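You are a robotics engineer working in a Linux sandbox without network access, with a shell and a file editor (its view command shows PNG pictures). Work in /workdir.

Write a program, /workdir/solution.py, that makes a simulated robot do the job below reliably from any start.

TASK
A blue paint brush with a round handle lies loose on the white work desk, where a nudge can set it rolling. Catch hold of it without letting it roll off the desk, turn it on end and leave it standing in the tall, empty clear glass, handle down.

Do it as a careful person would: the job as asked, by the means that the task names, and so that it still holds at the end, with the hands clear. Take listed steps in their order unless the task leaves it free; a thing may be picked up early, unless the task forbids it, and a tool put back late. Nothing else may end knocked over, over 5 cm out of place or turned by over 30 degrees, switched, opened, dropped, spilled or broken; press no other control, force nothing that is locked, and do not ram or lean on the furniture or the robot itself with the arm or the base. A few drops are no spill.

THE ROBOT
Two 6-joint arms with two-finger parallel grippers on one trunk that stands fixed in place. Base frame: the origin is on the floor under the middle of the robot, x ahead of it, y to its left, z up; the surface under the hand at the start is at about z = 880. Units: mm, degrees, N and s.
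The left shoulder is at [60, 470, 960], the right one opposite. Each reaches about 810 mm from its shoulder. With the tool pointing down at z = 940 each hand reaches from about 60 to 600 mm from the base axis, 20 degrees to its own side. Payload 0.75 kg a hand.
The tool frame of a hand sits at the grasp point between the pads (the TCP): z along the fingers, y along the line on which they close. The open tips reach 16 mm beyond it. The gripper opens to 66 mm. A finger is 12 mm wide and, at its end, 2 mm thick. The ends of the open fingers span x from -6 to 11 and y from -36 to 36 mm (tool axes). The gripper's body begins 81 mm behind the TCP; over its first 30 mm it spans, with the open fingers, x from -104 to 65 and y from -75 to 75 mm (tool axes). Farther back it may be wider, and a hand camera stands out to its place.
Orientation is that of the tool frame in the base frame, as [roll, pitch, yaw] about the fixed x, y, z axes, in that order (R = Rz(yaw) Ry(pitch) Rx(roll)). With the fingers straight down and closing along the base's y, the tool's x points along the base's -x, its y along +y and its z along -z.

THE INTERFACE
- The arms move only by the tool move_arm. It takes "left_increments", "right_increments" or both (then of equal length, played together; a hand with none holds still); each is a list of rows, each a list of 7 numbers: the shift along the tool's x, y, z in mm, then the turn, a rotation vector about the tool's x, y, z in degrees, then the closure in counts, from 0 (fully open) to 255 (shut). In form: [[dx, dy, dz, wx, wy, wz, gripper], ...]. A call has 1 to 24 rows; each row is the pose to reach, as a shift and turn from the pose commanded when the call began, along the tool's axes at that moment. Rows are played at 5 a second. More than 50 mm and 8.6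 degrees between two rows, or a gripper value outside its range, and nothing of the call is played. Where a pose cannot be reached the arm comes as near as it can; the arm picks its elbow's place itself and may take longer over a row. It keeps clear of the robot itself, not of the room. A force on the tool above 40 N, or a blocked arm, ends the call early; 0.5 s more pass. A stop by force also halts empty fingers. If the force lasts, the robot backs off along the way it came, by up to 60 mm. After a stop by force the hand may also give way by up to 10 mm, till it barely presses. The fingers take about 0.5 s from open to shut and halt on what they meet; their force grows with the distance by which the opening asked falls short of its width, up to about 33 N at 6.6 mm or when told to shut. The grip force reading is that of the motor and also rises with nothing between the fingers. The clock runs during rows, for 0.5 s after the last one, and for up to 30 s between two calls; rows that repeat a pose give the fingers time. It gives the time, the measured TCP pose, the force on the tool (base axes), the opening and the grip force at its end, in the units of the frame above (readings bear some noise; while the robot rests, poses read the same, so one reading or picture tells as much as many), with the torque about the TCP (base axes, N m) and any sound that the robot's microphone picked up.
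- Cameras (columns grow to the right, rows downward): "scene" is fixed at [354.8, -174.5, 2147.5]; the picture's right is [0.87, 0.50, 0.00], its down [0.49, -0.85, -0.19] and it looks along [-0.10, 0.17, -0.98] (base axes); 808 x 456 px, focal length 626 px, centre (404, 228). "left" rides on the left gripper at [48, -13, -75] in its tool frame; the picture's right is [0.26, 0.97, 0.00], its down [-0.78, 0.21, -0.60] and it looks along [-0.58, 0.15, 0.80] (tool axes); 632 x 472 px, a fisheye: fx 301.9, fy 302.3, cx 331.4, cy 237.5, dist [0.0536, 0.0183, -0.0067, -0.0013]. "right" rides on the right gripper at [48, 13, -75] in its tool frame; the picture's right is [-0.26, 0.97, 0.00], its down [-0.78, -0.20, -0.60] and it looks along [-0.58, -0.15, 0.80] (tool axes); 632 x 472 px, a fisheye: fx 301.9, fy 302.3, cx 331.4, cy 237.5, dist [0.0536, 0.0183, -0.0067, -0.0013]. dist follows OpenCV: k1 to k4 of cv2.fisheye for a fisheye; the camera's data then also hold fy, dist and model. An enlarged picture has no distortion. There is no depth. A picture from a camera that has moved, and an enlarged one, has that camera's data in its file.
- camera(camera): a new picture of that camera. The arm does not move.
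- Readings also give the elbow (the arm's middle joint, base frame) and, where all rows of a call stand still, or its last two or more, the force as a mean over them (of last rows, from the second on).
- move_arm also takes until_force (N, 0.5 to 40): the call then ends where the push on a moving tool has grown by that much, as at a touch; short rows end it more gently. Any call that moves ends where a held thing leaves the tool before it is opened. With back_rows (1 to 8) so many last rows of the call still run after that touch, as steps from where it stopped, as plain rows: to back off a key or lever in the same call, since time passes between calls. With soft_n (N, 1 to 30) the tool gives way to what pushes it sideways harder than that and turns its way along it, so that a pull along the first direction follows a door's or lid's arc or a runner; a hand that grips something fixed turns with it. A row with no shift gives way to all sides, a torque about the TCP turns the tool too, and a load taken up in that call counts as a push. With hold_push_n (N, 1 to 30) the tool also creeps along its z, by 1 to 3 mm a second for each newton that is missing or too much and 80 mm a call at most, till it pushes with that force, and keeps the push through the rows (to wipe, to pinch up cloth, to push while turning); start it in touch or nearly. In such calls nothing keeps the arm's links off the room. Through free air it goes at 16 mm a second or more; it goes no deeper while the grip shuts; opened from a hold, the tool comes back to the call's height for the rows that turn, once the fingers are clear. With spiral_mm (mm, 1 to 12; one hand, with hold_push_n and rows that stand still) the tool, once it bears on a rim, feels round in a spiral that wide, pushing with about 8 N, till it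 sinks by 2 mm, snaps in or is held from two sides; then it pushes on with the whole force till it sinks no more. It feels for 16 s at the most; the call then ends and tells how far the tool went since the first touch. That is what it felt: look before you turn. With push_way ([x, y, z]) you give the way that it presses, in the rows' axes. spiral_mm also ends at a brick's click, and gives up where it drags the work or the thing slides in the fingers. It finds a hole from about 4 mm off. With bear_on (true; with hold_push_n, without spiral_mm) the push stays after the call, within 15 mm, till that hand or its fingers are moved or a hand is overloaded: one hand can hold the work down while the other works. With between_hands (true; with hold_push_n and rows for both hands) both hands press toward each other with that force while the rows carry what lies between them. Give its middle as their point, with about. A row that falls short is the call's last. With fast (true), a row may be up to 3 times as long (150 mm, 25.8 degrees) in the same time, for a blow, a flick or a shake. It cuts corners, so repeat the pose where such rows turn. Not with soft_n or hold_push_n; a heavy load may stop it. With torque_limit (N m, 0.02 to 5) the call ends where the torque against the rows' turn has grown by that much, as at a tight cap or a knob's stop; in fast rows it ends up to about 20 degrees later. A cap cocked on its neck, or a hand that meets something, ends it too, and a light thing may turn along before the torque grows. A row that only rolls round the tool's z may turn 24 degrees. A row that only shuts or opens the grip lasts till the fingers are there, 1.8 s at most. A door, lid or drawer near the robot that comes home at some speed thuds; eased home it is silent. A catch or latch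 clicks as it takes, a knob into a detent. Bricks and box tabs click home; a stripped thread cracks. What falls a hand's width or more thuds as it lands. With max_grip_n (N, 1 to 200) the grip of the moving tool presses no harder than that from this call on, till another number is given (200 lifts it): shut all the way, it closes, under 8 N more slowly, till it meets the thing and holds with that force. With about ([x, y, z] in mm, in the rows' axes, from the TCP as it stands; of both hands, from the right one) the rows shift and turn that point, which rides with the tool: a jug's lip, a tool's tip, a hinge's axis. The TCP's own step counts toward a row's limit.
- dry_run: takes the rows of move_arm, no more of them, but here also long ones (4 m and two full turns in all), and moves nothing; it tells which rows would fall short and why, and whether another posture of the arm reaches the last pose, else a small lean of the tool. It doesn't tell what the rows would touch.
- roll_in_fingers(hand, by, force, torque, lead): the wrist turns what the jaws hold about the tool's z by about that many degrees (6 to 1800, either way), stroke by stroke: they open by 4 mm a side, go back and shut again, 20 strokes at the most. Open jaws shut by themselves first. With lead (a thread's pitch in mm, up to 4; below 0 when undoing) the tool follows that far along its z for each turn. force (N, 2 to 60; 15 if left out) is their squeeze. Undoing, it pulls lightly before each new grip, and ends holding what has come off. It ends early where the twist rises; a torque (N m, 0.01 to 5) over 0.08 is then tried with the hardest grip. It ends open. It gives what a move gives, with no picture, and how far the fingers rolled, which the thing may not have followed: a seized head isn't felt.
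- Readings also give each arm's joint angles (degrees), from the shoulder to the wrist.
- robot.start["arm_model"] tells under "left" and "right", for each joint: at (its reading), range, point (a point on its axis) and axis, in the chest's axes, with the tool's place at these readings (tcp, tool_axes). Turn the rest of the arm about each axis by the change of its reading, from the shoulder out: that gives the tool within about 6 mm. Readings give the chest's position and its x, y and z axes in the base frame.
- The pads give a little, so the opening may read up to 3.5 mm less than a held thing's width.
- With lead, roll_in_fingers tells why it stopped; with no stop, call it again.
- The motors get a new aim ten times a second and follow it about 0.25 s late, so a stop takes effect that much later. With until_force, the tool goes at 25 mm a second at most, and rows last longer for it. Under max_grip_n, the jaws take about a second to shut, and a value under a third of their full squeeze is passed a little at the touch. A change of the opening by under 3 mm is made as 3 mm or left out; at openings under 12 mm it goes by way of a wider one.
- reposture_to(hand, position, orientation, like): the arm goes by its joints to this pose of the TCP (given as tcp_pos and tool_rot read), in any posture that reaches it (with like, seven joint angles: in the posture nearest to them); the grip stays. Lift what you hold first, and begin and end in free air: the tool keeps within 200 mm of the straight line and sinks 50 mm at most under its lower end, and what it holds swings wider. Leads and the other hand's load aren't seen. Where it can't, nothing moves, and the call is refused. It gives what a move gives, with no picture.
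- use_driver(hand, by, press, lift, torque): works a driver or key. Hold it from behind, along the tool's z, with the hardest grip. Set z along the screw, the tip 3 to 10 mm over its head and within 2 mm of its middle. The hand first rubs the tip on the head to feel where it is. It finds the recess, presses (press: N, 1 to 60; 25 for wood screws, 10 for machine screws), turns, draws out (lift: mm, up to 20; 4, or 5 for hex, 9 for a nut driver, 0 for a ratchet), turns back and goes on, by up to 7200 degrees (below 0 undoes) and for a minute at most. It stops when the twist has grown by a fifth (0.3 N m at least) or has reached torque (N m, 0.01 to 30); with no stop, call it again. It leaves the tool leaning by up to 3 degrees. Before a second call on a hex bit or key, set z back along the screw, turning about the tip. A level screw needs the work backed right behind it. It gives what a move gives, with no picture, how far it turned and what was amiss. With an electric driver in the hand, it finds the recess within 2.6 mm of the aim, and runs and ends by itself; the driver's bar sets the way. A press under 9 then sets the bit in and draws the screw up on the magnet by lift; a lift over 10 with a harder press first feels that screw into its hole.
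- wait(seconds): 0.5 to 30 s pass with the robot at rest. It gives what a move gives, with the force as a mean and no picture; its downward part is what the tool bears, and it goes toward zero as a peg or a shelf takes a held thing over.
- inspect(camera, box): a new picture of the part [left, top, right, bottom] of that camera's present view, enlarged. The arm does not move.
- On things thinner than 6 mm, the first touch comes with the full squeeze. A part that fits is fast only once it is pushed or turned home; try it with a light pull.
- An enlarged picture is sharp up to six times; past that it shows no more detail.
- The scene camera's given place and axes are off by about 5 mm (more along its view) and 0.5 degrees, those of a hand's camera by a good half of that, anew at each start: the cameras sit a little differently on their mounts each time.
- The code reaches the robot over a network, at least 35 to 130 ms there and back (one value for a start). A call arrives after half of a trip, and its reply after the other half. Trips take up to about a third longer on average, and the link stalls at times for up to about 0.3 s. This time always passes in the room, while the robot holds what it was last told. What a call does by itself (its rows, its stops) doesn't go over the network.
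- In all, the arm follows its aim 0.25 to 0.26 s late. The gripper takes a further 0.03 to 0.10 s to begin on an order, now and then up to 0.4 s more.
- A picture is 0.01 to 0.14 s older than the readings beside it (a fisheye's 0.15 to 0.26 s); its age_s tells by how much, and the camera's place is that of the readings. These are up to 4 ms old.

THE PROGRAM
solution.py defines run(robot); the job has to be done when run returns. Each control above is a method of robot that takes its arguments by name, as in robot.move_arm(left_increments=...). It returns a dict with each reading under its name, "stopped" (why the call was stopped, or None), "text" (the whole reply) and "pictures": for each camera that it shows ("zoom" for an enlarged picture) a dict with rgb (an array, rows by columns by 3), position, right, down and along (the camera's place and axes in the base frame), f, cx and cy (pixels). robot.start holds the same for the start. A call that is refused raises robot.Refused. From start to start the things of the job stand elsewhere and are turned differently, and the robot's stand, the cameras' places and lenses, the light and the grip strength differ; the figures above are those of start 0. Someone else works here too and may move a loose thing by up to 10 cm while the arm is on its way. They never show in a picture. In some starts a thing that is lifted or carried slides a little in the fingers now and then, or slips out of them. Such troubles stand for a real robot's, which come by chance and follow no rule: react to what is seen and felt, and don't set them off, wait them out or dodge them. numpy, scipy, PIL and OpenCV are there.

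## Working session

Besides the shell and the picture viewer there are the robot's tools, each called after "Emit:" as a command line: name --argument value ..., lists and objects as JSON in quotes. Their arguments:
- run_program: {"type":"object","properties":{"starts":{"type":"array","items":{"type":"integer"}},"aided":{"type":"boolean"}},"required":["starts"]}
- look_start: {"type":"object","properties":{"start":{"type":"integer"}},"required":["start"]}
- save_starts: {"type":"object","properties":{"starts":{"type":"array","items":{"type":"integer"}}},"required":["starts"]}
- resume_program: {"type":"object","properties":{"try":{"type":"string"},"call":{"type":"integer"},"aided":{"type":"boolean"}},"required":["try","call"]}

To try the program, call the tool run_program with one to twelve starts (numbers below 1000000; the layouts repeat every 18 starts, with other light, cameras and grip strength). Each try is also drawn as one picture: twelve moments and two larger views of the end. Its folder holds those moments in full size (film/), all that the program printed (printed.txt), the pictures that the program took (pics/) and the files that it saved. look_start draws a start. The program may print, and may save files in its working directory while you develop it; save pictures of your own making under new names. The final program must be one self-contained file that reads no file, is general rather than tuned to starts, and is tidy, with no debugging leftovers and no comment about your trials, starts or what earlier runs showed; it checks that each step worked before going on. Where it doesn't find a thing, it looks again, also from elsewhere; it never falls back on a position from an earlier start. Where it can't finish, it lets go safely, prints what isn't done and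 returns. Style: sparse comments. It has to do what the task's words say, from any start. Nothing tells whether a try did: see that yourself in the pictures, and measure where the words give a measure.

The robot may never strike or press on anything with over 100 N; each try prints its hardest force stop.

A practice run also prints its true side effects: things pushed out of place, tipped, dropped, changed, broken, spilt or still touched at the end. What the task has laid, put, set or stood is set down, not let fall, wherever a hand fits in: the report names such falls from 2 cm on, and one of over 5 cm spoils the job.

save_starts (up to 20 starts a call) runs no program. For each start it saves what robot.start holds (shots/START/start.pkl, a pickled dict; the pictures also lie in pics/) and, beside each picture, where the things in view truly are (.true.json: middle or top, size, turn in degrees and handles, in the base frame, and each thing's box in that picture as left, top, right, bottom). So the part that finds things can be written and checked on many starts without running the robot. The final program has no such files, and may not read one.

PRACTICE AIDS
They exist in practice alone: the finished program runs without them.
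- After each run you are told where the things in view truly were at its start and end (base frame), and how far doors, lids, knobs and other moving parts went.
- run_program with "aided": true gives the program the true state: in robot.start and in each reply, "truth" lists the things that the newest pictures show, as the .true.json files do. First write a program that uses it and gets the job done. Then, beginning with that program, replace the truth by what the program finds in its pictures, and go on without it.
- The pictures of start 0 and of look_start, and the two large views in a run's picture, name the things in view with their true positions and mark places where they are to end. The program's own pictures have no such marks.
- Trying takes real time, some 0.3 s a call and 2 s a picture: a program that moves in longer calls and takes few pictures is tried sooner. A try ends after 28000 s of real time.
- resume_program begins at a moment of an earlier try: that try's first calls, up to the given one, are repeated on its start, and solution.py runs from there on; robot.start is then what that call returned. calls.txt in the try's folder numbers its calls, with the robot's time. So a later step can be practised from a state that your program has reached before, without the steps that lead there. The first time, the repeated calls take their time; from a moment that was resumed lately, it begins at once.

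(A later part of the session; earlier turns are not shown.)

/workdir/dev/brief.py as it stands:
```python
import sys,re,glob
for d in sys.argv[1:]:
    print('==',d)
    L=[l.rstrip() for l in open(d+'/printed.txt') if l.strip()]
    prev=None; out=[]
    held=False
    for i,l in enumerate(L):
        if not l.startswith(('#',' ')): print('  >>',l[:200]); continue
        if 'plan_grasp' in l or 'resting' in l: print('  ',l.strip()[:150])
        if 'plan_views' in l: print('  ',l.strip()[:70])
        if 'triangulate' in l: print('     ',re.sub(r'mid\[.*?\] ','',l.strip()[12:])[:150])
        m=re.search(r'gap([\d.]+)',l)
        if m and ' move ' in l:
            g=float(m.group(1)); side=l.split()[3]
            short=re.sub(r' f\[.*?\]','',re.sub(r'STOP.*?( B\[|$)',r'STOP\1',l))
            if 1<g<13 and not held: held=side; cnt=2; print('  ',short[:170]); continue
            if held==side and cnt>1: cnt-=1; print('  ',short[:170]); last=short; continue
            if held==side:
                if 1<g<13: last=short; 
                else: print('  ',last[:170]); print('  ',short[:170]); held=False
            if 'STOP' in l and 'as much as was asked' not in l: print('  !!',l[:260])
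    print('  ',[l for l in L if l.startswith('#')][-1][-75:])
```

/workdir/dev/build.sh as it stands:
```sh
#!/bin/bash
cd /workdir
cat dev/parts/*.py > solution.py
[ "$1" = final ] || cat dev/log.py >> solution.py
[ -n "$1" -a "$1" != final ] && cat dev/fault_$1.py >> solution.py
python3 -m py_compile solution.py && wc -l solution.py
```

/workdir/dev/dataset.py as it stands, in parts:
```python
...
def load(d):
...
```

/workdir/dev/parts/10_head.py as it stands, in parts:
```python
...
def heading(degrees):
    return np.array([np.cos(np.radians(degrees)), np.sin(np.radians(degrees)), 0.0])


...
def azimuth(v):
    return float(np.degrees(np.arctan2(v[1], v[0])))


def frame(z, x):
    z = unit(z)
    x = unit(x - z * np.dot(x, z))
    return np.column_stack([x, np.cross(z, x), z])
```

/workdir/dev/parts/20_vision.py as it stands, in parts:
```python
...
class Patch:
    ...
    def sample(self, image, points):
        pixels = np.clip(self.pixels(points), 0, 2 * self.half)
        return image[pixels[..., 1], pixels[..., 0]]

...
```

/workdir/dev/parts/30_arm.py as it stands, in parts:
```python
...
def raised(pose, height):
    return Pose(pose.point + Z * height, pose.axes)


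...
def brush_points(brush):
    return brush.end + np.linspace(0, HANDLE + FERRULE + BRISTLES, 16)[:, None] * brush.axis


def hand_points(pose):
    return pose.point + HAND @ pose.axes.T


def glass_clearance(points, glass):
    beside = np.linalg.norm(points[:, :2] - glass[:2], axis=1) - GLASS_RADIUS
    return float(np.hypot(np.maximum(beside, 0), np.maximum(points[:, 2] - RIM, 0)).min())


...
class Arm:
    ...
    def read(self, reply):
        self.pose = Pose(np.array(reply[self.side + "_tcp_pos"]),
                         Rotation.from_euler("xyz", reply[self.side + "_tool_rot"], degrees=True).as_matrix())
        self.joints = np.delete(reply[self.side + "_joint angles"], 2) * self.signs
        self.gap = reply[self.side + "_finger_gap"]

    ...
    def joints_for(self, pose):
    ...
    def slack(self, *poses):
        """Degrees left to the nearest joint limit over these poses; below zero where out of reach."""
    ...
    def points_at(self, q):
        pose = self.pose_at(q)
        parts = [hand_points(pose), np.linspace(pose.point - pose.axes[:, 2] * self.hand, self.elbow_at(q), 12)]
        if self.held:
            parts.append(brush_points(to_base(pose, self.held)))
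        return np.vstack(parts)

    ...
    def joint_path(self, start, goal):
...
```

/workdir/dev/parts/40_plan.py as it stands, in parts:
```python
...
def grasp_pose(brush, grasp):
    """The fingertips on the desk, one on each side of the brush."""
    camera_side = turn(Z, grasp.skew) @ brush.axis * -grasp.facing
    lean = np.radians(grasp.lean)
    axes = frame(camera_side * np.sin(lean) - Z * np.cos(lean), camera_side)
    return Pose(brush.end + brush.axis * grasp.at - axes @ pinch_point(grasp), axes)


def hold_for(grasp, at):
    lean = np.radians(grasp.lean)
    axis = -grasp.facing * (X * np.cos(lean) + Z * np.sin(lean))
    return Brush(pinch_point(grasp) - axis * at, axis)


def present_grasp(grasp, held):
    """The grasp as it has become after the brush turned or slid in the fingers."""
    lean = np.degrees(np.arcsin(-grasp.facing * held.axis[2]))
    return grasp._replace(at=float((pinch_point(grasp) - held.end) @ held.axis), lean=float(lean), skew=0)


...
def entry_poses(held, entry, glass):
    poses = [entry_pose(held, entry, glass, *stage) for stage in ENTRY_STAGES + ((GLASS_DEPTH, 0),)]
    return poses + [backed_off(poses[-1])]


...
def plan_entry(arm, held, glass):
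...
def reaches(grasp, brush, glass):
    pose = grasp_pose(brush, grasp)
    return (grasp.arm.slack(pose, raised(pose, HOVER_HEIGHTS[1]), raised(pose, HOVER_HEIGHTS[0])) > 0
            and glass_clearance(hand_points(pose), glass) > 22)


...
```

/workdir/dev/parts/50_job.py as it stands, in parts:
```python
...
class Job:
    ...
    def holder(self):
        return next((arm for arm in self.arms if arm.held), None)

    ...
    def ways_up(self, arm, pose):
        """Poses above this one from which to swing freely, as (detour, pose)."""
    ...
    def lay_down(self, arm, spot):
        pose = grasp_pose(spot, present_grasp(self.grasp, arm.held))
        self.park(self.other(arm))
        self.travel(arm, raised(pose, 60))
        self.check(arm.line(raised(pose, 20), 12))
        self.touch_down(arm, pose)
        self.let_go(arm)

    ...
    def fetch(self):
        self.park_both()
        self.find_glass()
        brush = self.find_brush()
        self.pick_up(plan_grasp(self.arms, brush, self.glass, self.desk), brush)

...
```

View /workdir/runs/016_start19/film.png

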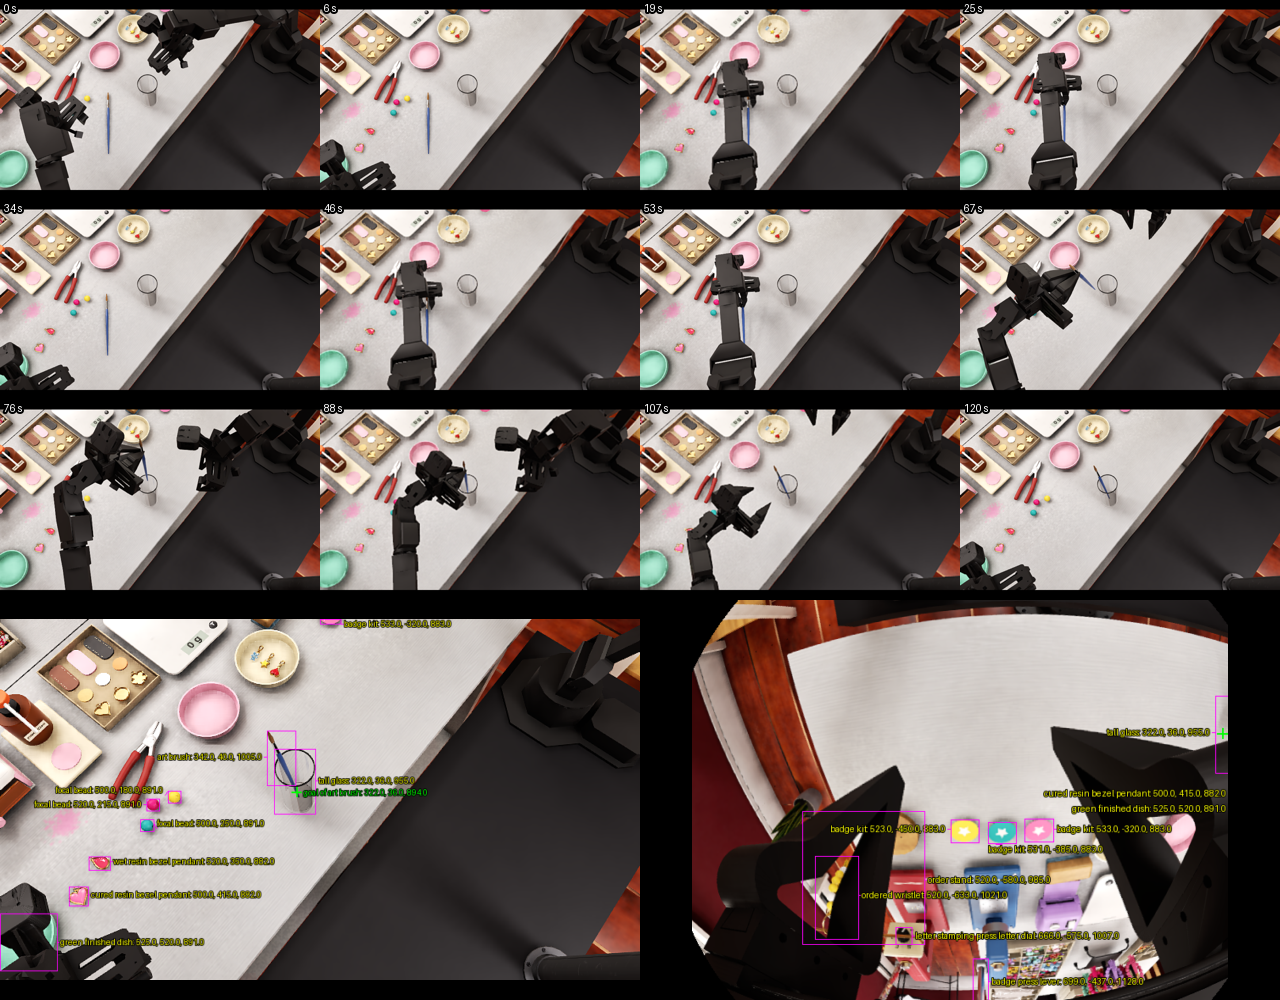

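```bash
cd /workdir; cat dev/fault_blind.py; cat > dev/fault_right.py <<'EOF'

# carries the brush over to the right side first, then lets the right arm do the job
_attempt = Job.attempt
_st = {'done': False}
def _att(self):
    if not _st['done']:
        self.fetch()
        _st['done'] = True
        arm = self.holder()
        grasp = present_grasp(self.grasp, arm.held)
        room = cv2.distanceTransform(self.desk.bare.astype(np.uint8), cv2.DIST_L2, 3)
        rng = np.random.default_rng(int(abs(self.robot.start['left_tcp_pos'][0]) * 10))
        for _ in range(5000):
            c = np.array([rng.uniform(290, 440), rng.uniform(-200, 40), DESK + BRUSH_RADIUS]); ax = heading(rng.uniform(0, 360))
            spot = Brush(c - ax * 112, ax); pts = brush_points(spot); free = self.desk.patch.sample(room, pts)
            if free.min() > 20 and glass_clearance(pts, self.glass) > 30 and reaches(grasp, spot, self.glass) and glass_clearance(hand_points(grasp_pose(spot, grasp)), self.glass) > 40:
                break
        print('FAULT lay at', c, azimuth(ax))
        self.lay_down(arm, spot)
        self.arms.reverse()
        return False
    return _attempt(self)
Job.attempt = _att
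EOF
dev/build.sh right
```

```text
Job.glass_from_above = lambda self: (0.0, None)
Job.glass_has_moved = lambda self: False
_lb = lying_brush
lying_brush = lambda pic, c, h, *a: None if h == 560 else _lb(pic, c, h, *a)
1148 solution.py
```

Emit:
run_program --starts '[20,22,26,27,29]' --aided true

```text
start 20: the program ran to its end; ended at 137 s after 89 calls; force stops 0; side effects: none; picture: runs/017_start20/film.png
truly, at the start (base frame, mm): art brush middle [306.0, 194.0, 885.0], turned -4.0 degrees; jar of brushes top [385.0, -119.0, 894.0], turned 51.0 degrees; tall glass middle [385.0, -119.0, 955.0], turned 51.0 degrees; focal bead middle [500.0, 230.0, 891.0], turned -90.0 degrees; focal bead middle [500.0, 300.0, 891.0], turned -90.0 degrees; focal bead middle [520.0, 265.0, 891.0], turned -90.0 degrees; jewelry pliers middle [593.0, 217.0, 888.0], turned -70.0 degrees; wet resin bezel pendant middle [520.0, 400.0, 882.0], turned -70.0 degrees; picked heart charm middle [532.0, -100.0, 887.0], turned -84.0 degrees; picked star charm middle [560.0, -100.0, 887.0], turned -90.0 degrees; cream sorting dish middle [560.0, -100.0, 891.0], turned -90.0 degrees; pink pick dish middle [570.0, 60.0, 891.0], turned -90.0 degrees; cured resin bezel pendant middle [500.0, 465.0, 882.0], turned -105.0 degrees; picked bear charm middle [588.0, -100.0, 887.0], turned -90.0 degrees; badge kit middle [533.0, -270.0, 883.0], turned -90.0 degrees; felt buffing block middle [635.0, -200.0, 897.0], turned -85.0 degrees
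truly, at the end (base frame, mm): art brush middle [367.0, -127.0, 1005.0], turned -147.0 degrees; jar of brushes top [385.0, -119.0, 894.0], turned 51.0 degrees; cured resin bezel pendant middle [500.0, 465.0, 882.0], turned -105.0 degrees; focal bead middle [500.0, 300.0, 891.0], turned -90.0 degrees; wet resin bezel pendant middle [520.0, 400.0, 882.0], turned -70.0 degrees; badge kit middle [523.0, -400.0, 883.0], turned -90.0 degrees; order stand middle [520.0, -530.0, 985.0], turned -90.0 degrees; badge kit middle [531.0, -335.0, 883.0], turned -90.0 degrees; tall glass middle [385.0, -119.0, 955.0], turned 51.0 degrees; focal bead middle [520.0, 265.0, 891.0], turned -90.0 degrees; focal bead middle [500.0, 230.0, 891.0], turned -90.0 degrees; green finished dish middle [525.0, 570.0, 891.0], turned -90.0 degrees; badge kit middle [533.0, -270.0, 883.0], turned -90.0 degrees; badge press lever middle [699.0, -387.0, 1128.0], turned to -0.0 degrees (shut 0.0, open 55.0); letter stamping press letter dial middle [666.0, -525.0, 1007.0], turned to 0.0 degrees (shut 0.0, open 300.0); jewelry pliers middle [593.0, 217.0, 888.0], turned -70.0 degrees
truly, parts that move: badge press lever turns from 0 (shut) to 55 (open) degrees: -0 at the start, -0 to -0 on the way, -0 at the end; letter stamping press letter dial turns from 0 (shut) to 300 (open) degrees: 0 at the start, 0 to 0 on the way, 0 at the end; bead scale tare button slides from 0 (shut) to 2 (open) mm: -0 at the start, -0 to -0 on the way, -0 at the end; badge press ram slides from 0 (shut) to 48 (open) mm: -0 at the start, -0 to -0 on the way, -0 at the end; label maker power switch turns from 0 (shut) to 36 (open) degrees: -0 at the start, -0 to -0 on the way, -0 at the end

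start 22: the program ran to its end; ended at 103 s after 73 calls; force stops 0; side effects: none; picture: runs/017_start22/film.png
truly, at the start (base frame, mm): art brush middle [384.0, 141.0, 885.0], turned 146.0 degrees; jar of brushes top [407.0, -89.0, 894.0], turned -20.0 degrees; tall glass middle [407.0, -89.0, 955.0], turned -20.0 degrees; focal bead middle [500.0, 280.0, 891.0], turned -90.0 degrees; picked heart charm middle [532.0, -50.0, 887.0], turned -84.0 degrees; focal bead middle [520.0, 315.0, 891.0], turned -90.0 degrees; focal bead middle [500.0, 350.0, 891.0], turned -90.0 degrees; pink pick dish middle [570.0, 110.0, 891.0], turned -90.0 degrees; badge kit middle [533.0, -220.0, 883.0], turned -90.0 degrees; cream sorting dish middle [560.0, -50.0, 891.0], turned -90.0 degrees; jewelry pliers middle [593.0, 266.0, 888.0], turned -70.0 degrees; badge kit middle [531.0, -285.0, 883.0], turned -90.0 degrees; badge kit middle [523.0, -350.0, 883.0], turned -90.0 degrees; felt buffing block middle [635.0, -150.0, 897.0], turned -85.0 degrees; wet resin bezel pendant middle [520.0, 450.0, 882.0], turned -70.0 degrees
truly, at the end (base frame, mm): art brush middle [317.0, -103.0, 885.0], turned 97.0 degrees; jar of brushes top [407.0, -89.0, 894.0], turned -20.0 degrees; tall glass middle [407.0, -89.0, 955.0], turned -20.0 degrees; picked heart charm middle [532.0, -50.0, 887.0], turned -84.0 degrees; picked star charm middle [560.0, -50.0, 887.0], turned -90.0 degrees; cream sorting dish middle [560.0, -50.0, 891.0], turned -90.0 degrees; picked bear charm middle [588.0, -50.0, 887.0], turned -90.0 degrees; badge kit middle [533.0, -220.0, 883.0], turned -90.0 degrees; pink pick dish middle [570.0, 110.0, 891.0], turned -90.0 degrees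; focal bead middle [500.0, 350.0, 891.0], turned -90.0 degrees; cured resin bezel pendant middle [500.0, 515.0, 882.0], turned -105.0 degrees; wet resin bezel pendant middle [520.0, 450.0, 882.0], turned -70.0 degrees; focal bead middle [500.0, 280.0, 891.0], turned -90.0 degrees; focal bead middle [520.0, 315.0, 891.0], turned -90.0 degrees; jewelry pliers middle [593.0, 266.0, 888.0], turned -70.0 degrees
truly, parts that move: badge press lever turns from 0 (shut) to 55 (open) degrees: -0 at the start, -0 to -0 on the way, -0 at the end; bead scale tare button slides from 0 (shut) to 2 (open) mm: -0 at the start, -0 to -0 on the way, -0 at the end; letter stamping press lever turns from 0 (shut) to 55 (open) degrees: -0 at the start, -0 to -0 on the way, -0 at the end

start 26: the program ran to its end; ended at 124 s after 86 calls; force stops 0; side effects: none; picture: runs/017_start26/film.png
truly, at the start (base frame, mm): art brush middle [395.0, 162.0, 885.0], turned -131.0 degrees; jar of brushes top [349.0, -216.0, 894.0], turned 25.0 degrees; tall glass middle [349.0, -216.0, 955.0], turned 25.0 degrees; focal bead middle [500.0, 180.0, 891.0], turned -90.0 degrees; picked heart charm middle [532.0, -150.0, 887.0], turned -84.0 degrees; focal bead middle [520.0, 215.0, 891.0], turned -90.0 degrees; focal bead middle [500.0, 250.0, 891.0], turned -90.0 degrees; picked star charm middle [560.0, -150.0, 887.0], turned -90.0 degrees; cream sorting dish middle [560.0, -150.0, 891.0], turned -90.0 degrees; badge kit middle [533.0, -320.0, 883.0], turned -90.0 degrees; pink pick dish middle [570.0, 10.0, 891.0], turned -90.0 degrees; picked bear charm middle [588.0, -150.0, 887.0], turned -90.0 degrees; jewelry pliers middle [593.0, 167.0, 888.0],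 turned -70.0 degrees; badge kit middle [531.0, -385.0, 883.0], turned -90.0 degrees; felt buffing block middle [635.0, -250.0, 897.0], turned -85.0 degrees; badge kit middle [523.0, -450.0, 883.0], turned -90.0 degrees
truly, at the end (base frame, mm): art brush middle [350.0, -197.0, 1005.0], turned 85.0 degrees; jar of brushes top [349.0, -216.0, 894.0], turned 26.0 degrees; tall glass middle [349.0, -216.0, 955.0], turned 26.0 degrees; ordered wristlet middle [520.0, -633.0, 1021.0], turned 0.0 degrees; badge kit middle [523.0, -450.0, 883.0], turned -90.0 degrees; badge kit middle [531.0, -385.0, 883.0], turned -90.0 degrees; focal bead middle [500.0, 250.0, 891.0], turned -90.0 degrees; badge kit middle [533.0, -320.0, 883.0], turned -90.0 degrees; order stand middle [520.0, -580.0, 985.0], turned -90.0 degrees; focal bead middle [500.0, 180.0, 891.0], turned -90.0 degrees; badge press lever middle [699.0, -437.0, 1128.0], turned to -0.0 degrees (shut 0.0, open 55.0); picked heart charm middle [532.0, -150.0, 887.0], turned -84.0 degrees
truly, parts that move: badge press lever turns from 0 (shut) to 55 (open) degrees: -0 at the start, -0 to -0 on the way, -0 at the end; letter stamping press letter dial turns from 0 (shut) to 300 (open) degrees: 0 at the start, 0 to 0 on the way, 0 at the end; bead scale tare button slides from 0 (shut) to 2 (open) mm: -0 at the start, -0 to -0 on the way, -0 at the end; badge press ram slides from 0 (shut) to 48 (open) mm: -0 at the start, -0 to -0 on the way, -0 at the end

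start 27: the program ran to its end; ended at 134 s after 88 calls; force stops 0; side effects: none; picture: runs/017_start27/film.png
truly, at the start (base frame, mm): art brush middle [425.0, 352.0, 885.0], turned -124.0 degrees; jar of brushes top [496.0, -73.0, 894.0], turned -79.0 degrees; tall glass middle [496.0, -73.0, 955.0], turned -79.0 degrees; focal bead middle [550.0, 350.0, 891.0], turned -90.0 degrees; focal bead middle [550.0, 280.0, 891.0], turned -90.0 degrees; focal bead middle [570.0, 315.0, 891.0], turned -90.0 degrees; wet resin bezel pendant middle [570.0, 450.0, 882.0], turned -70.0 degrees; picked heart charm middle [582.0, -50.0, 887.0], turned -84.0 degrees; jewelry pliers middle [643.0, 266.0, 888.0], turned -70.0 degrees; cured resin bezel pendant middle [550.0, 515.0, 882.0], turned -105.0 degrees; picked star charm middle [610.0, -50.0, 887.0], turned -90.0 degrees; cream sorting dish middle [610.0, -50.0, 891.0], turned -90.0 degrees; picked bear charm middle [638.0, -50.0, 887.0], turned -90.0 degrees; pink pick dish middle [620.0, 110.0, 891.0], turned -90.0 degrees; badge kit middle [583.0, -220.0, 883.0], turned -90.0 degrees; badge kit middle [581.0, -285.0, 883.0], turned -90.0 degrees
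truly, at the end (base frame, mm): art brush middle [502.0, -54.0, 1005.0], turned 66.0 degrees; jar of brushes top [496.0, -73.0, 894.0], turned -79.0 degrees; ordered wristlet middle [570.0, -533.0, 1021.0], turned 0.0 degrees; focal bead middle [550.0, 350.0, 891.0], turned -90.0 degrees; order stand middle [570.0, -480.0, 985.0], turned -90.0 degrees; cured resin bezel pendant middle [550.0, 515.0, 882.0], turned -105.0 degrees; focal bead middle [550.0, 280.0, 891.0], turned -90.0 degrees; wet resin bezel pendant middle [570.0, 450.0, 882.0], turned -70.0 degrees; badge kit middle [573.0, -350.0, 883.0], turned -90.0 degrees; focal bead middle [570.0, 315.0, 891.0], turned -90.0 degrees; badge kit middle [581.0, -285.0, 883.0], turned -90.0 degrees; badge kit middle [583.0, -220.0, 883.0], turned -90.0 degrees; green finished dish middle [575.0, 620.0, 891.0], turned -90.0 degrees
truly, parts that move: bead scale tare button slides from 0 (shut) to 2 (open) mm: -0 at the start, -0 to -0 on the way, -0 at the end; badge press lever turns from 0 (shut) to 55 (open) degrees: -0 at the start, -0 to -0 on the way, -0 at the end; badge press ram slides from 0 (shut) to 48 (open) mm: -0 at the start, -0 to -0 on the way, -0 at the end; label maker power switch turns from 0 (shut) to 36 (open) degrees: -0 at the start, -0 to -0 on the way, -0 at the end; label maker print button slides from 0 (shut) to 3 (open) mm: -0 at the start, -0 to -0 on the way, -0 at the end

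start 29: the program ran to its end; ended at 154 s after 99 calls; force stops 0; side effects: none; picture: runs/017_start29/film.png
truly, at the start (base frame, mm): art brush middle [313.0, 141.0, 885.0], turned -53.0 degrees; jar of brushes top [241.0, -45.0, 894.0], turned -116.0 degrees; tall glass middle [241.0, -45.0, 955.0], turned -116.0 degrees; focal bead middle [500.0, 250.0, 891.0], turned -90.0 degrees; focal bead middle [500.0, 180.0, 891.0], turned -90.0 degrees; focal bead middle [520.0, 215.0, 891.0], turned -90.0 degrees; wet resin bezel pendant middle [520.0, 350.0, 882.0], turned -70.0 degrees; jewelry pliers middle [593.0, 167.0, 888.0], turned -70.0 degrees; picked heart charm middle [532.0, -150.0, 887.0], turned -84.0 degrees; picked star charm middle [560.0, -150.0, 887.0], turned -90.0 degrees; pink pick dish middle [570.0, 10.0, 891.0], turned -90.0 degrees; cream sorting dish middle [560.0, -150.0, 891.0], turned -90.0 degrees; picked bear charm middle [588.0, -150.0, 887.0], turned -90.0 degrees; green finished dish middle [525.0, 520.0, 891.0], turned -90.0 degrees; badge kit middle [533.0, -320.0, 883.0], turned -90.0 degrees; empty bezel pendant middle [736.0, 137.0, 885.0], turned -88.0 degrees
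truly, at the end (base frame, mm): art brush middle [227.0, -30.0, 1005.0], turned 144.0 degrees; jar of brushes top [241.0, -45.0, 894.0], turned -116.0 degrees; cured resin bezel pendant middle [500.0, 415.0, 882.0], turned -105.0 degrees; ordered wristlet middle [520.0, -633.0, 1021.0], turned 0.0 degrees; badge kit middle [523.0, -450.0, 883.0], turned -90.0 degrees; wet resin bezel pendant middle [520.0, 350.0, 882.0], turned -70.0 degrees; badge kit middle [531.0, -385.0, 883.0], turned -90.0 degrees; green finished dish middle [525.0, 520.0, 891.0], turned -90.0 degrees; focal bead middle [500.0, 250.0, 891.0], turned -90.0 degrees; badge kit middle [533.0, -320.0, 883.0], turned -90.0 degrees; order stand middle [520.0, -580.0, 985.0], turned -90.0 degrees; focal bead middle [520.0, 215.0, 891.0], turned -90.0 degrees; focal bead middle [500.0, 180.0, 891.0], turned -90.0 degrees; tall glass middle [241.0, -45.0, 955.0], turned -116.0 degrees; badge press lever middle [699.0, -437.0, 1128.0], turned to -0.0 degrees (shut 0.0, open 55.0); picked heart charm middle [532.0, -150.0, 887.0], turned -84.0 degrees
truly, parts that move: badge press lever turns from 0 (shut) to 55 (open) degrees: -0 at the start, -0 to -0 on the way, -0 at the end
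```

```bash
cd /workdir; python3 dev/brief.py runs/017_start* | cut -c1-170 | grep -v "^      end"
```

```text
== runs/017_start20
   plan_grasp ('left', (176.0, 1, 18, 0, True))
   #16 22.0 move l n6 d[0. 0. 0.] p[364.5 186.4 897.8] gap6.7 gf27.0 B[306, 192, 885] y-6 t1 z[880, 890] G[385, -119] t0
   #17 24.4 move l n9 d[ 18.3  -0.9 -57.1] p[363.  189.5 935.1] gap6.7 gf27.4 B[304, 195, 921] y-5 t3 z[913, 930] G[385, -119] t0
  >> FAULT lay at [340.1   4.2 884.5] 63.376670493786406
   #22 34.9 move l n5 d[0. 0. 0.] p[370.7  58.6 897.8] gap6.7 gf27.1 B[345, 3, 885] y64 t2 z[880, 890] G[385, -119] t0
   #23 37.5 move l n5 d[0. 0. 0.] p[370.8  58.6 898.1] gap17.7 gf0.2 B[345, 3, 885] y64 t0 z[880, 890] G[385, -119] t0
   plan_grasp ('left', (176.0, 1, 18, 0, True))
   #43 65.5 move l n6 d[0. 0. 0.] p[369.9  63.6 897.9] gap6.4 gf26.3 B[342, 4, 885] y65 t0 z[880, 890] G[385, -119] t0
   #44 67.8 move l n9 d[ 18.7   0.5 -57. ] p[369.8  65.2 928.3] gap6.4 gf27.2 B[342, 6, 914] y65 t3 z[907, 921] G[385, -119] t0
   plan_views (Entry(bearing=-85.131502191746, tilt=8), [array([ 237.1, -
   #78 112.7 move l n4 d[5.3 0.  0.9] p[ 388.1 -105.4 1078.2] gap6.2 gf26.5 B[385, -118, 1007] y-64 t89 z[894, 1120] G[385, -119] t0
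   #79 115.3 move l n5 d[0. 0. 0.] p[ 388.  -105.5 1078.5] gap18.2 gf0.1 B[381, -119, 1007] y-125 t89 z[894, 1119] G[385, -119] t0
  >> The brush stands in the glass, handle down.
   .8] gap66.0 gf0.0 B[367, -127, 1005] y-147 t85 z[893, 1117] G[385, -119] t0
== runs/017_start22
   plan_grasp ('left', (176.0, 1, 18, 0, True))
   #19 28.1 move l n6 d[0. 0. 0.] p[329.5 180.6 895.7] gap6.7 gf20.9 B[383, 138, 886] y146 t2 z[878, 894] G[407, -89] t0
   #20 30.4 move l n9 d[ 19.2   0.4 -56.8] p[326.9 187.  936.5] gap6.7 gf20.8 B[383, 147, 924] y147 t0 z[919, 930] G[407, -89] t0
  >> FAULT lay at [314.8 -95.9 884.5] 98.4904955145718
   #26 49.4 move l n5 d[0. 0. 0.] p[306.6 -34.6 899.9] gap6.7 gf21.0 B[314, -104, 886] y97 t2 z[878, 894] G[407, -89] t0
   #27 51.1 move l n5 d[0. 0. 0.] p[309.8 -33.8 900.5] gap17.0 gf0.0 B[314, -105, 885] y97 t0 z[880, 890] G[407, -89] t0
   plan_grasp ('right', (176.0, 1, 18, 6, True))
   #46 79.8 move r n6 d[0. 0. 0.] p[308.5 -29.  893.2] gap5.9 gf21.0 B[326, -103, 886] y103 t2 z[879, 894] G[407, -89] t0
   #47 82.1 move r n9 d[ 18.1  -1.  -57.2] p[304.2 -29.6 936.2] gap5.9 gf21.3 B[323, -104, 931] y104 t4 z[921, 941] G[407, -89] t0
   plan_views (Entry(bearing=83.56771219089069, tilt=0), [array([ 331.2, 
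  >> Taking a fresh look: no clear way for the right arm.
   plan_views (Entry(bearing=83.57945162768749, tilt=0), [array([ 331.1, 
  >> Taking a fresh look: no clear way for the right arm.
   plan_views (Entry(bearing=83.57857297297174, tilt=0), [array([ 331.1, 
  >> Taking a fresh look: no clear way for the right arm.
   plan_views (Entry(bearing=83.57857297297174, tilt=0), [array([ 331.1, 
  >> Taking a fresh look: no clear way for the right arm.
   plan_views (Entry(bearing=83.57914702883474, tilt=0), [array([ 331.1, 
  >> Taking a fresh look: no clear way for the right arm.
   plan_views (Entry(bearing=83.57857297297174, tilt=0), [array([ 331.1, 
  >> Taking a fresh look: no clear way for the right arm.
   plan_views (Entry(bearing=83.57907698928406, tilt=0), [array([ 331.1, 
  >> Taking a fresh look: no clear way for the right arm.
   plan_views (Entry(bearing=83.57857297297174, tilt=0), [array([ 331.1, 
  >> Taking a fresh look: no clear way for the right arm.
   plan_views (Entry(bearing=83.57995518329919, tilt=0), [array([ 331.1, 
  >> Taking a fresh look: no clear way for the right arm.
  >> Not done: the brush wasn't seen standing in the glass (too many attempts failed).
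   #70 97.2 move r n5 d[0. 0. 0.] p[306.9 -27.3 892.8] gap5.9 gf21.7 B[317, -103, 886] y97 t2 z[879, 892] G[407, -89] t0
   #71 98.9 move r n5 d[0. 0. 0.] p[305.7 -27.4 893. ] gap17.0 gf0.0 B[317, -103, 885] y97 t0 z[880, 890] G[407, -89] t0
  >> The hands couldn't be cleared away: no clear way for the right arm.
   9.8 -3.9] gap38.1 gf0.2 B[317, -103, 885] y97 t0 z[880, 890] G[407, -89] t0
== runs/017_start26
   plan_grasp ('left', (176.0, 1, 18, 0, True))
   #18 25.1 move l n6 d[0. 0. 0.] p[357.5 114.1 901.1] gap6.4 gf29.7 B[395, 162, 885] y-133 t0 z[880, 890] G[349, -216] t0
   #19 27.5 move l n9 d[ 18.6  -0.1 -57. ] p[357.  115.3 939. ] gap6.4 gf30.2 B[394, 162, 923] y-133 t3 z[917, 929] G[349, -216] t0
  >> FAULT lay at [370.1  13.6 884.5] 85.92199447592787
   #19 27.5 move l n9 d[ 18.6  -0.1 -57. ] p[357.  115.3 939. ] gap6.4 gf30.2 B[394, 162, 923] y-133 t3 z[917, 929] G[349, -216] t0
   #20 29.6 move l n4 d[ 19.1  -2.7 -56.8] p[356.6 116.5 999.3] gap0.0 gf2.5 STOP B[387, 148, 885] y-130 t18 z[879, 891] G[349, -216] t0
  !! #20 29.6 move l n4 d[ 19.1  -2.7 -56.8] p[356.6 116.5 999.3] f[-1.2  2.1 -1.5] gap0.0 gf2.5 STOP stopped in row 4 (left hand): the held thing left the tool; the comm
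  >> Taking a fresh look: the brush slipped out of the fingers.
   plan_grasp ('left', (176.0, 1, 18, 0, True))
   #38 54.5 move l n6 d[0. 0. 0.] p[351.8  98.5 901.3] gap6.4 gf26.5 B[387, 148, 885] y-131 t17 z[879, 891] G[349, -216] t0
   #39 56.9 move l n9 d[ 18.5   0.2 -57.1] p[350.4 101.1 937.3] gap6.4 gf26.2 B[386, 149, 921] y-131 t19 z[914, 929] G[349, -216] t0
   plan_views (Entry(bearing=-79.19967508727862, tilt=15), [array([ 234.1
   #75 101.6 move l n4 d[6.8 1.4 1.6] p[ 335.7 -214.1 1072.9] gap6.4 gf26.8 B[349, -217, 1011] y-67 t89 z[898, 1123] G[349, -216] t0
   #76 103.4 move l n5 d[0. 0. 0.] p[ 336.5 -213.8 1069.5] gap18.4 gf0.0 B[350, -197, 1005] y85 t100 z[893, 1116] G[349, -216] t0
  >> The brush stands in the glass, handle down.
   7.1] gap66.0 gf0.0 B[350, -197, 1005] y85 t100 z[893, 1116] G[349, -216] t0
== runs/017_start27
   plan_grasp ('left', (176.0, 1, 18, 0, True))
   #16 22.5 move l n6 d[0. 0. 0.] p[389.5 300.4 897. ] gap6.5 gf23.7 B[425, 353, 885] y-126 t1 z[879, 891] G[496, -73] t0
   #17 24.9 move l n9 d[ 18.7  -0.5 -57. ] p[388.  302.  938.8] gap6.5 gf24.1 B[423, 354, 927] y-126 t1 z[921, 933] G[496, -73] t0
  >> FAULT lay at [355.3  38.9 884.5] 62.67126075811576
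   #24 40.3 move l n5 d[0. 0. 0.] p[383.5  96.  892.3] gap6.5 gf24.4 B[356, 35, 889] y65 t5 z[876, 903] G[496, -73] t0
   #25 42.0 move l n5 d[0. 0. 0.] p[382.2  96.6 892.3] gap16.2 gf0.0 B[356, 34, 885] y65 t0 z[880, 890] G[496, -73] t0
   plan_grasp ('left', (176.0, 1, 18, 0, True))
   #43 67.6 move l n6 d[0. 0. 0.] p[388.9  97.2 892.2] gap6.1 gf24.1 B[359, 33, 885] y64 t3 z[879, 892] G[496, -73] t0
   #44 69.9 move l n9 d[ 18.8  -0.6 -57. ] p[385.1 100.  924.5] gap6.1 gf24.0 B[354, 36, 917] y64 t5 z[911, 922] G[496, -73] t0
   plan_views (Entry(bearing=-76.19515769470159, tilt=8), [array([ 336.5,
   #78 112.9 move l n3 d[3.6 0.7 0.1] p[ 490.6  -66.4 1072.1] gap6.1 gf24.6 B[496, -73, 1009] y-39 t89 z[896, 1121] G[496, -73] t0
   #79 114.7 move l n5 d[0. 0. 0.] p[ 491.   -66.3 1069.5] gap18.0 gf0.1 B[498, -67, 1006] y44 t91 z[894, 1119] G[496, -73] t0
  >> The brush stands in the glass, handle down.
   4  7.6] gap65.9 gf0.1 B[502, -54, 1005] y66 t97 z[893, 1117] G[496, -73] t0
== runs/017_start29
   plan_grasp ('left', (160.0, 1, 18, 0, True))
  >> Taking a fresh look: the brush has moved.
   plan_grasp ('left', (176.0, 1, 18, 0, True))
   #24 33.3 move l n6 d[0. 0. 0.] p[353.4 162.  897.5] gap6.1 gf26.6 B[306, 209, 885] y-48 t0 z[880, 890] G[241, -45] t0
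   #25 35.6 move l n9 d[ 18.3   0.7 -57.1] p[346.6 160.7 937.6] gap6.1 gf25.5 B[299, 208, 928] y-48 t3 z[918, 938] G[241, -45] t0
  >> FAULT lay at [373.4   4.4 884.5] 83.76212741567215
   #31 50.3 move l n5 d[0. 0. 0.] p[379.4  73.  895.2] gap6.1 gf26.1 B[367, 1, 888] y80 t4 z[878, 899] G[241, -45] t0
   #32 52.3 move l n5 d[0. 0. 0.] p[380.8  72.9 895.7] gap17.7 gf0.0 B[367, 1, 885] y80 t0 z[880, 890] G[241, -45] t0
   plan_grasp ('left', (176.0, 1, 18, 0, True))
   #52 79.8 move l n6 d[0. 0. 0.] p[380.5  72.1 895.2] gap6.1 gf26.7 B[368, 0, 885] y80 t0 z[880, 890] G[241, -45] t0
   #53 82.2 move l n9 d[ 18.7   0.1 -57. ] p[378.9  75.1 930.1] gap6.1 gf26.6 B[366, 4, 918] y80 t2 z[911, 925] G[241, -45] t0
   plan_views (Entry(bearing=-93.97831035960836, tilt=0), [array([  86. ,
   #88 129.8 move l n4 d[6.7 3.  1.5] p[ 242.5  -32.9 1080. ] gap6.1 gf26.9 B[241, -43, 1010] y-75 t88 z[897, 1122] G[241, -45] t0
   #89 131.5 move l n5 d[0. 0. 0.] p[ 243.   -32.2 1078.2] gap18.0 gf0.0 B[238, -41, 1006] y-157 t89 z[894, 1119] G[241, -45] t0
  >> The brush stands in the glass, handle down.
    -8. ] gap65.8 gf0.0 B[227, -30, 1005] y144 t95 z[893, 1117] G[241, -45] t0
```

View /workdir/runs/017_start22/film.png

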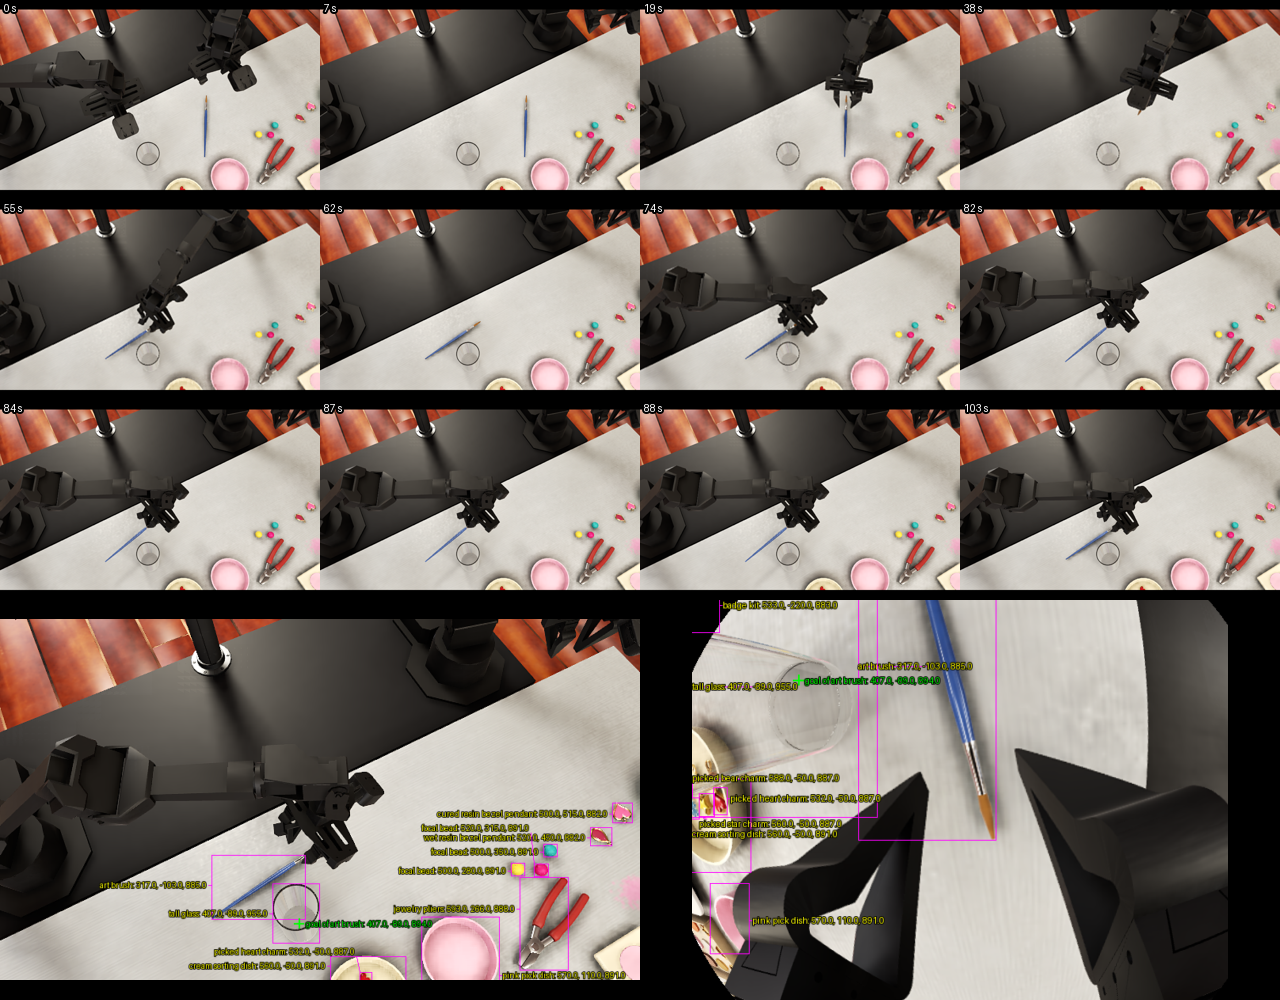

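```bash
cd /workdir; cat dev/t_plan.py | head -60; grep -n "" runs/017_start22/printed.txt | sed -n '70,100p' | cut -c1-220; sed -n 45,50p runs/017_start22/calls.txt | cut -c1-200; ls runs/017_start22
```

```text
import pickle,json,time,sys,glob,types
exec(''.join(open(f).read() for f in sorted(glob.glob('dev/parts/[1-4]*.py'))))
np.set_printoptions(suppress=True,precision=0,linewidth=200)
for k in range(18):
    S=pickle.load(open(f'shots/{k}/start.pkl','rb'));T={}
    for c in ['scene','left','right']:
        for t in json.load(open(f'shots/{k}/pics/000_{c}.true.json'))['things']: T[t['name']]=t
    b=T['art brush']; g=np.array(T['jar of brushes']['top']); g[2]=RIM; u=heading(b['yaw']); br=Brush(np.array(b['centre'])-u*112.5,u)
    rob=types.SimpleNamespace(start=S); arms=[Arm(rob,s,None) for s in ('left','right')]
    patch=Patch(S['pictures']['scene'],[400,0,DESK],600); xs=patch.place(np.stack(np.meshgrid(*[np.arange(1201)]*2),-1))[...,0]
    desk=DeskMap(patch,(xs>195)&(xs<520),xs<-1e9)
    t0=time.time(); gr=plan_grasp(arms,br,g,desk); t1=time.time()
    s=f'{k} {gr.arm.side} {gr[1:]} q{gr.arm.joints_for(grasp_pose(br,gr))} clr {glass_clearance(hand_points(grasp_pose(br,gr)),g):.0f}'
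    if not gr.final:
        br=plan_resting_place(arms,gr,br,g,desk); gr=plan_grasp(arms,br,g,desk); s+=f' -> {br.end+br.axis*112} {azimuth(br.axis):.0f} {gr.arm.side} {gr[1:]}'
    t2=time.time()
    h=hold_for(gr,gr.at); e=plan_entry(gr.arm,h,g); P=entry_poses(h,e,g)
    s+=f' | entry {e.bearing:.0f} {e.tilt} slack {gr.arm.slack(*P):.0f} q5 {np.array([gr.arm.joints_for(p)[3] for p in P])[[0,1,-2]]}'
    w=[a for a in arms if a is not gr.arm][0]
    V=plan_views(w,np.vstack([gr.arm.points_at(gr.arm.joints_for(p)) for p in P]),e,g)
    si=[v.axes@w.lens["along"] for v in V]
    s+=f' views {[(round(azimuth(x)),round(np.degrees(np.arcsin(-x[2])))) for x in si]}'
    print(s,f'{t1-t0:.1f} {t2-t1:.1f} {time.time()-t2:.1f}')
70:     plan_views (Entry(bearing=83.56771219089069, tilt=0), [array([ 331.2,   39.9, 1165.3]), array([ 241.2,    4.8, 1194. ])])
71:Taking a fresh look: no clear way for the right arm.
72:#50 82.1 came scene B[323, -104, 931] y104 t4 z[921, 941] G[407, -89] t0
73:     rim_outline (1.0, (array([ 406.9,  -89.9, 1030. ]), 31.5254751098784))
74:#51 82.1 insp scene B[323, -104, 931] y104 t4 z[921, 941] G[407, -89] t0
75:     rim_outline (1.0, (array([ 407.5,  -89.7, 1030. ]), 31.482345712515688))
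76:     plan_views (Entry(bearing=83.57945162768749, tilt=0), [array([ 331.1,   39.9, 1165.3]), array([ 241.1,    4.8, 1194. ])])
77:Taking a fresh look: no clear way for the right arm.
78:#52 82.1 came scene B[323, -104, 931] y104 t4 z[922, 941] G[407, -89] t0
79:     rim_outline (1.0, (array([ 406.9,  -89.9, 1030. ]), 31.528923110040886))
80:#53 82.1 insp scene B[323, -104, 931] y104 t4 z[922, 941] G[407, -89] t0
81:     rim_outline (1.0, (array([ 407.5,  -89.7, 1030. ]), 31.48956291624697))
82:     plan_views (Entry(bearing=83.57857297297174, tilt=0), [array([ 331.1,   39.9, 1165.3]), array([ 241.1,    4.8, 1194. ])])
83:Taking a fresh look: no clear way for the right arm.
84:#54 82.1 came scene B[323, -104, 931] y104 t4 z[922, 941] G[407, -89] t0
85:     rim_outline (1.0, (array([ 406.9,  -89.9, 1030. ]), 31.528923110040886))
86:#55 82.1 insp scene B[323, -104, 932] y104 t4 z[922, 941] G[407, -89] t0
87:     rim_outline (1.0, (array([ 407.5,  -89.7, 1030. ]), 31.48956291624697))
88:     plan_views (Entry(bearing=83.57857297297174, tilt=0), [array([ 331.1,   39.9, 1165.3]), array([ 241.1,    4.8, 1194. ])])
89:Taking a fresh look: no clear way for the right arm.
90:#56 82.1 came scene B[323, -104, 932] y104 t4 z[922, 941] G[407, -89] t0
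91:     rim_outline (1.0, (array([ 406.9,  -89.9, 1030. ]), 31.528923110040886))
92:#57 82.1 insp scene B[323, -104, 932] y104 t4 z[922, 941] G[407, -89] t0
93:     rim_outline (1.0, (array([ 407.5,  -89.7, 1030. ]), 31.482318399619544))
94:     plan_views (Entry(bearing=83.57914702883474, tilt=0), [array([ 331.1,   39.9, 1165.3]), array([ 241.1,    4.8, 1194. ])])
95:Taking a fresh look: no clear way for the right arm.
96:#58 82.1 came scene B[323, -104, 932] y104 t4 z[922, 941] G[407, -89] t0
97:     rim_outline (1.0, (array([ 406.9,  -89.9, 1030. ]), 31.528923110040886))
98:#59 82.1 insp scene B[323, -104, 932] y104 t4 z[923, 942] G[407, -89] t0
99:     rim_outline (1.0, (array([ 407.5,  -89.7, 1030. ]), 31.48956291624697))
100:     plan_views (Entry(bearing=83.57857297297174, tilt=0), [array([ 331.1,   39.9, 1165.3]), array([ 241.1,    4.8, 1194. ])])
45 77.6 s move_arm
46 79.8 s move_arm
47 82.1 s move_arm
48 82.2 s camera
49 82.4 s inspect
50 82.7 s camera
calls.txt
film
film.png
pics
pics.pkl
printed.txt
solution.py
```

```bash
cd /workdir; cat > dev/t_way.py <<'EOF'
import pickle,json,time,sys,glob,types
exec(''.join(open(f).read() for f in sorted(glob.glob('dev/parts/*.py'))))
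np.set_printoptions(suppress=True,precision=0,linewidth=200)
S=pickle.load(open('shots/22/start.pkl','rb'))
rob=types.SimpleNamespace(start=S); job=Job(rob); L,R=job.arms
job.glass=g=np.array([407.5,-89.7,RIM])
def put(a,pose): a.pose=pose; a.joints=a.joints_for(pose)
p=np.array([280,410,RIM+110.]); put(L,Pose(p,frame(-Z,L.shoulder-p)))
u=heading(98); br=Brush(np.array([317,-103,884.5])-u*112.5,u); gr=Grasp(R,176,1,18,6,True)
put(R,raised(grasp_pose(br,gr),45)); R.held=hold_for(gr,176)
print(R.pose.point,R.joints)
e=plan_entry(R,R.held,g); goal=entry_poses(R.held,e,g)[0]; print(e,goal.point,R.joints_for(goal))
for c,w in job.ways_up(R,R.pose): print('start',c,w.point,R.slack(w),R.joints_for(w),glass_clearance(R.points_at(R.joints_for(w)),g))
for h in (30,60,100,150,200): print(h,R.slack(raised(R.pose,h)),R.joints_for(raised(R.pose,h)))
for c,w in job.ways_up(R,goal): print('goal',c,w.point,R.slack(w))
others=cKDTree(L.points_at(L.joints))
for c,s in job.ways_up(R,R.pose):
  for d,w in job.ways_up(R,goal)[:6]:
    path=R.joint_path(R.joints_for(s),R.joints_for(w)); P=[R.points_at(q) for q in path]
    print(c,d,'glass',round(min(glass_clearance(p,g) for p in P)),'z',round(min(p[:,2].min() for p in P)),'x',round(max(p[:,0].max() for p in P)))
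EOF
python3 dev/t_way.py
```

```text
[307. -36. 942.] [ 65.  42.  50. -12. 102. -40.]
Entry(bearing=83.58042152941142, tilt=0) [ 398. -177. 1255.] [ 18.  -4.  84.  67.  70. -72.]
start 0.0 [307. -36. 942.] 21.00970314849934 [ 65.  42.  50. -12. 102. -40.] 34.46259319060292
start 30.0 [307. -36. 972.] 15.254559901809628 [ 65.  42.  44. -12. 108. -41.] 44.0568664046432
start 180.0 [282. -80. 972.] 24.967771785720572 [ 65.  29.  67. -11.  98. -39.] 34.77294347620607
start 60.0 [ 307.  -36. 1002.] 6.99767972713466 [ 65.  44.  35. -12. 115. -43.] 47.33017819234449
start 210.0 [ 282.  -80. 1002.] 19.598526367788793 [ 65.  29.  62. -11. 103. -40.] 51.12616091240291
start 250.0 [ 282.  -80. 1042.] 11.69284509285184 [ 65.  29.  53. -12. 111. -42.] 68.74586331468119
start 300.0 [ 282.  -80. 1092.] -0.7377784602230832 [ 65.  33.  37. -13. 124. -45.] 84.61129635187339
30 15.254559901809628 [ 65.  42.  44. -12. 108. -41.]
60 6.99767972713466 [ 65.  44.  35. -12. 115. -43.]
100 -90.0 None
150 -90.0 None
200 -90.0 None
goal 0.0 [ 398. -177. 1255.] 52.639154589484846
goal 30.0 [ 398. -177. 1285.] 48.41448660584015
goal 180.0 [ 360. -210. 1285.] 47.04026841380967
goal 60.0 [ 398. -177. 1315.] 39.78426973924134
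goal 210.0 [ 360. -210. 1315.] 44.5400339661778
goal 100.0 [ 398. -177. 1355.] 25.350807589444955
goal 250.0 [ 360. -210. 1355.] 37.23909561006937
goal 300.0 [ 360. -210. 1405.] 14.965580274135846
0.0 0.0 glass 0 z 918 x 472
0.0 30.0 glass 0 z 923 x 475
0.0 180.0 glass 1 z 924 x 457
0.0 60.0 glass 0 z 924 x 480
0.0 210.0 glass 5 z 924 x 462
0.0 100.0 glass 8 z 924 x 487
30.0 0.0 glass 8 z 939 x 470
30.0 30.0 glass 12 z 946 x 473
30.0 180.0 glass 14 z 953 x 455
30.0 60.0 glass 13 z 951 x 476
30.0 210.0 glass 13 z 954 x 458
30.0 100.0 glass 15 z 954 x 483
180.0 0.0 glass 23 z 932 x 467
180.0 30.0 glass 23 z 940 x 468
180.0 180.0 glass 30 z 946 x 440
180.0 60.0 glass 23 z 946 x 470
180.0 210.0 glass 28 z 951 x 445
180.0 100.0 glass 23 z 952 x 476
60.0 0.0 glass 20 z 960 x 469
60.0 30.0 glass 22 z 968 x 471
60.0 180.0 glass 20 z 977 x 455
60.0 60.0 glass 23 z 975 x 474
60.0 210.0 glass 22 z 982 x 458
60.0 100.0 glass 20 z 981 x 479
210.0 0.0 glass 34 z 950 x 467
210.0 30.0 glass 36 z 960 x 467
210.0 180.0 glass 40 z 967 x 437
210.0 60.0 glass 37 z 968 x 468
210.0 210.0 glass 40 z 974 x 442
210.0 100.0 glass 35 z 976 x 473
250.0 0.0 glass 50 z 974 x 467
250.0 30.0 glass 50 z 985 x 467
250.0 180.0 glass 56 z 993 x 434
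250.0 60.0 glass 50 z 995 x 467
250.0 210.0 glass 55 z 1002 x 438
250.0 100.0 glass 51 z 1005 x 470
300.0 0.0 glass 55 z 1001 x 467
300.0 30.0 glass 67 z 1015 x 467
300.0 180.0 glass 77 z 1024 x 434
300.0 60.0 glass 75 z 1027 x 467
300.0 210.0 glass 78 z 1035 x 437
300.0 100.0 glass 77 z 1040 x 467
```

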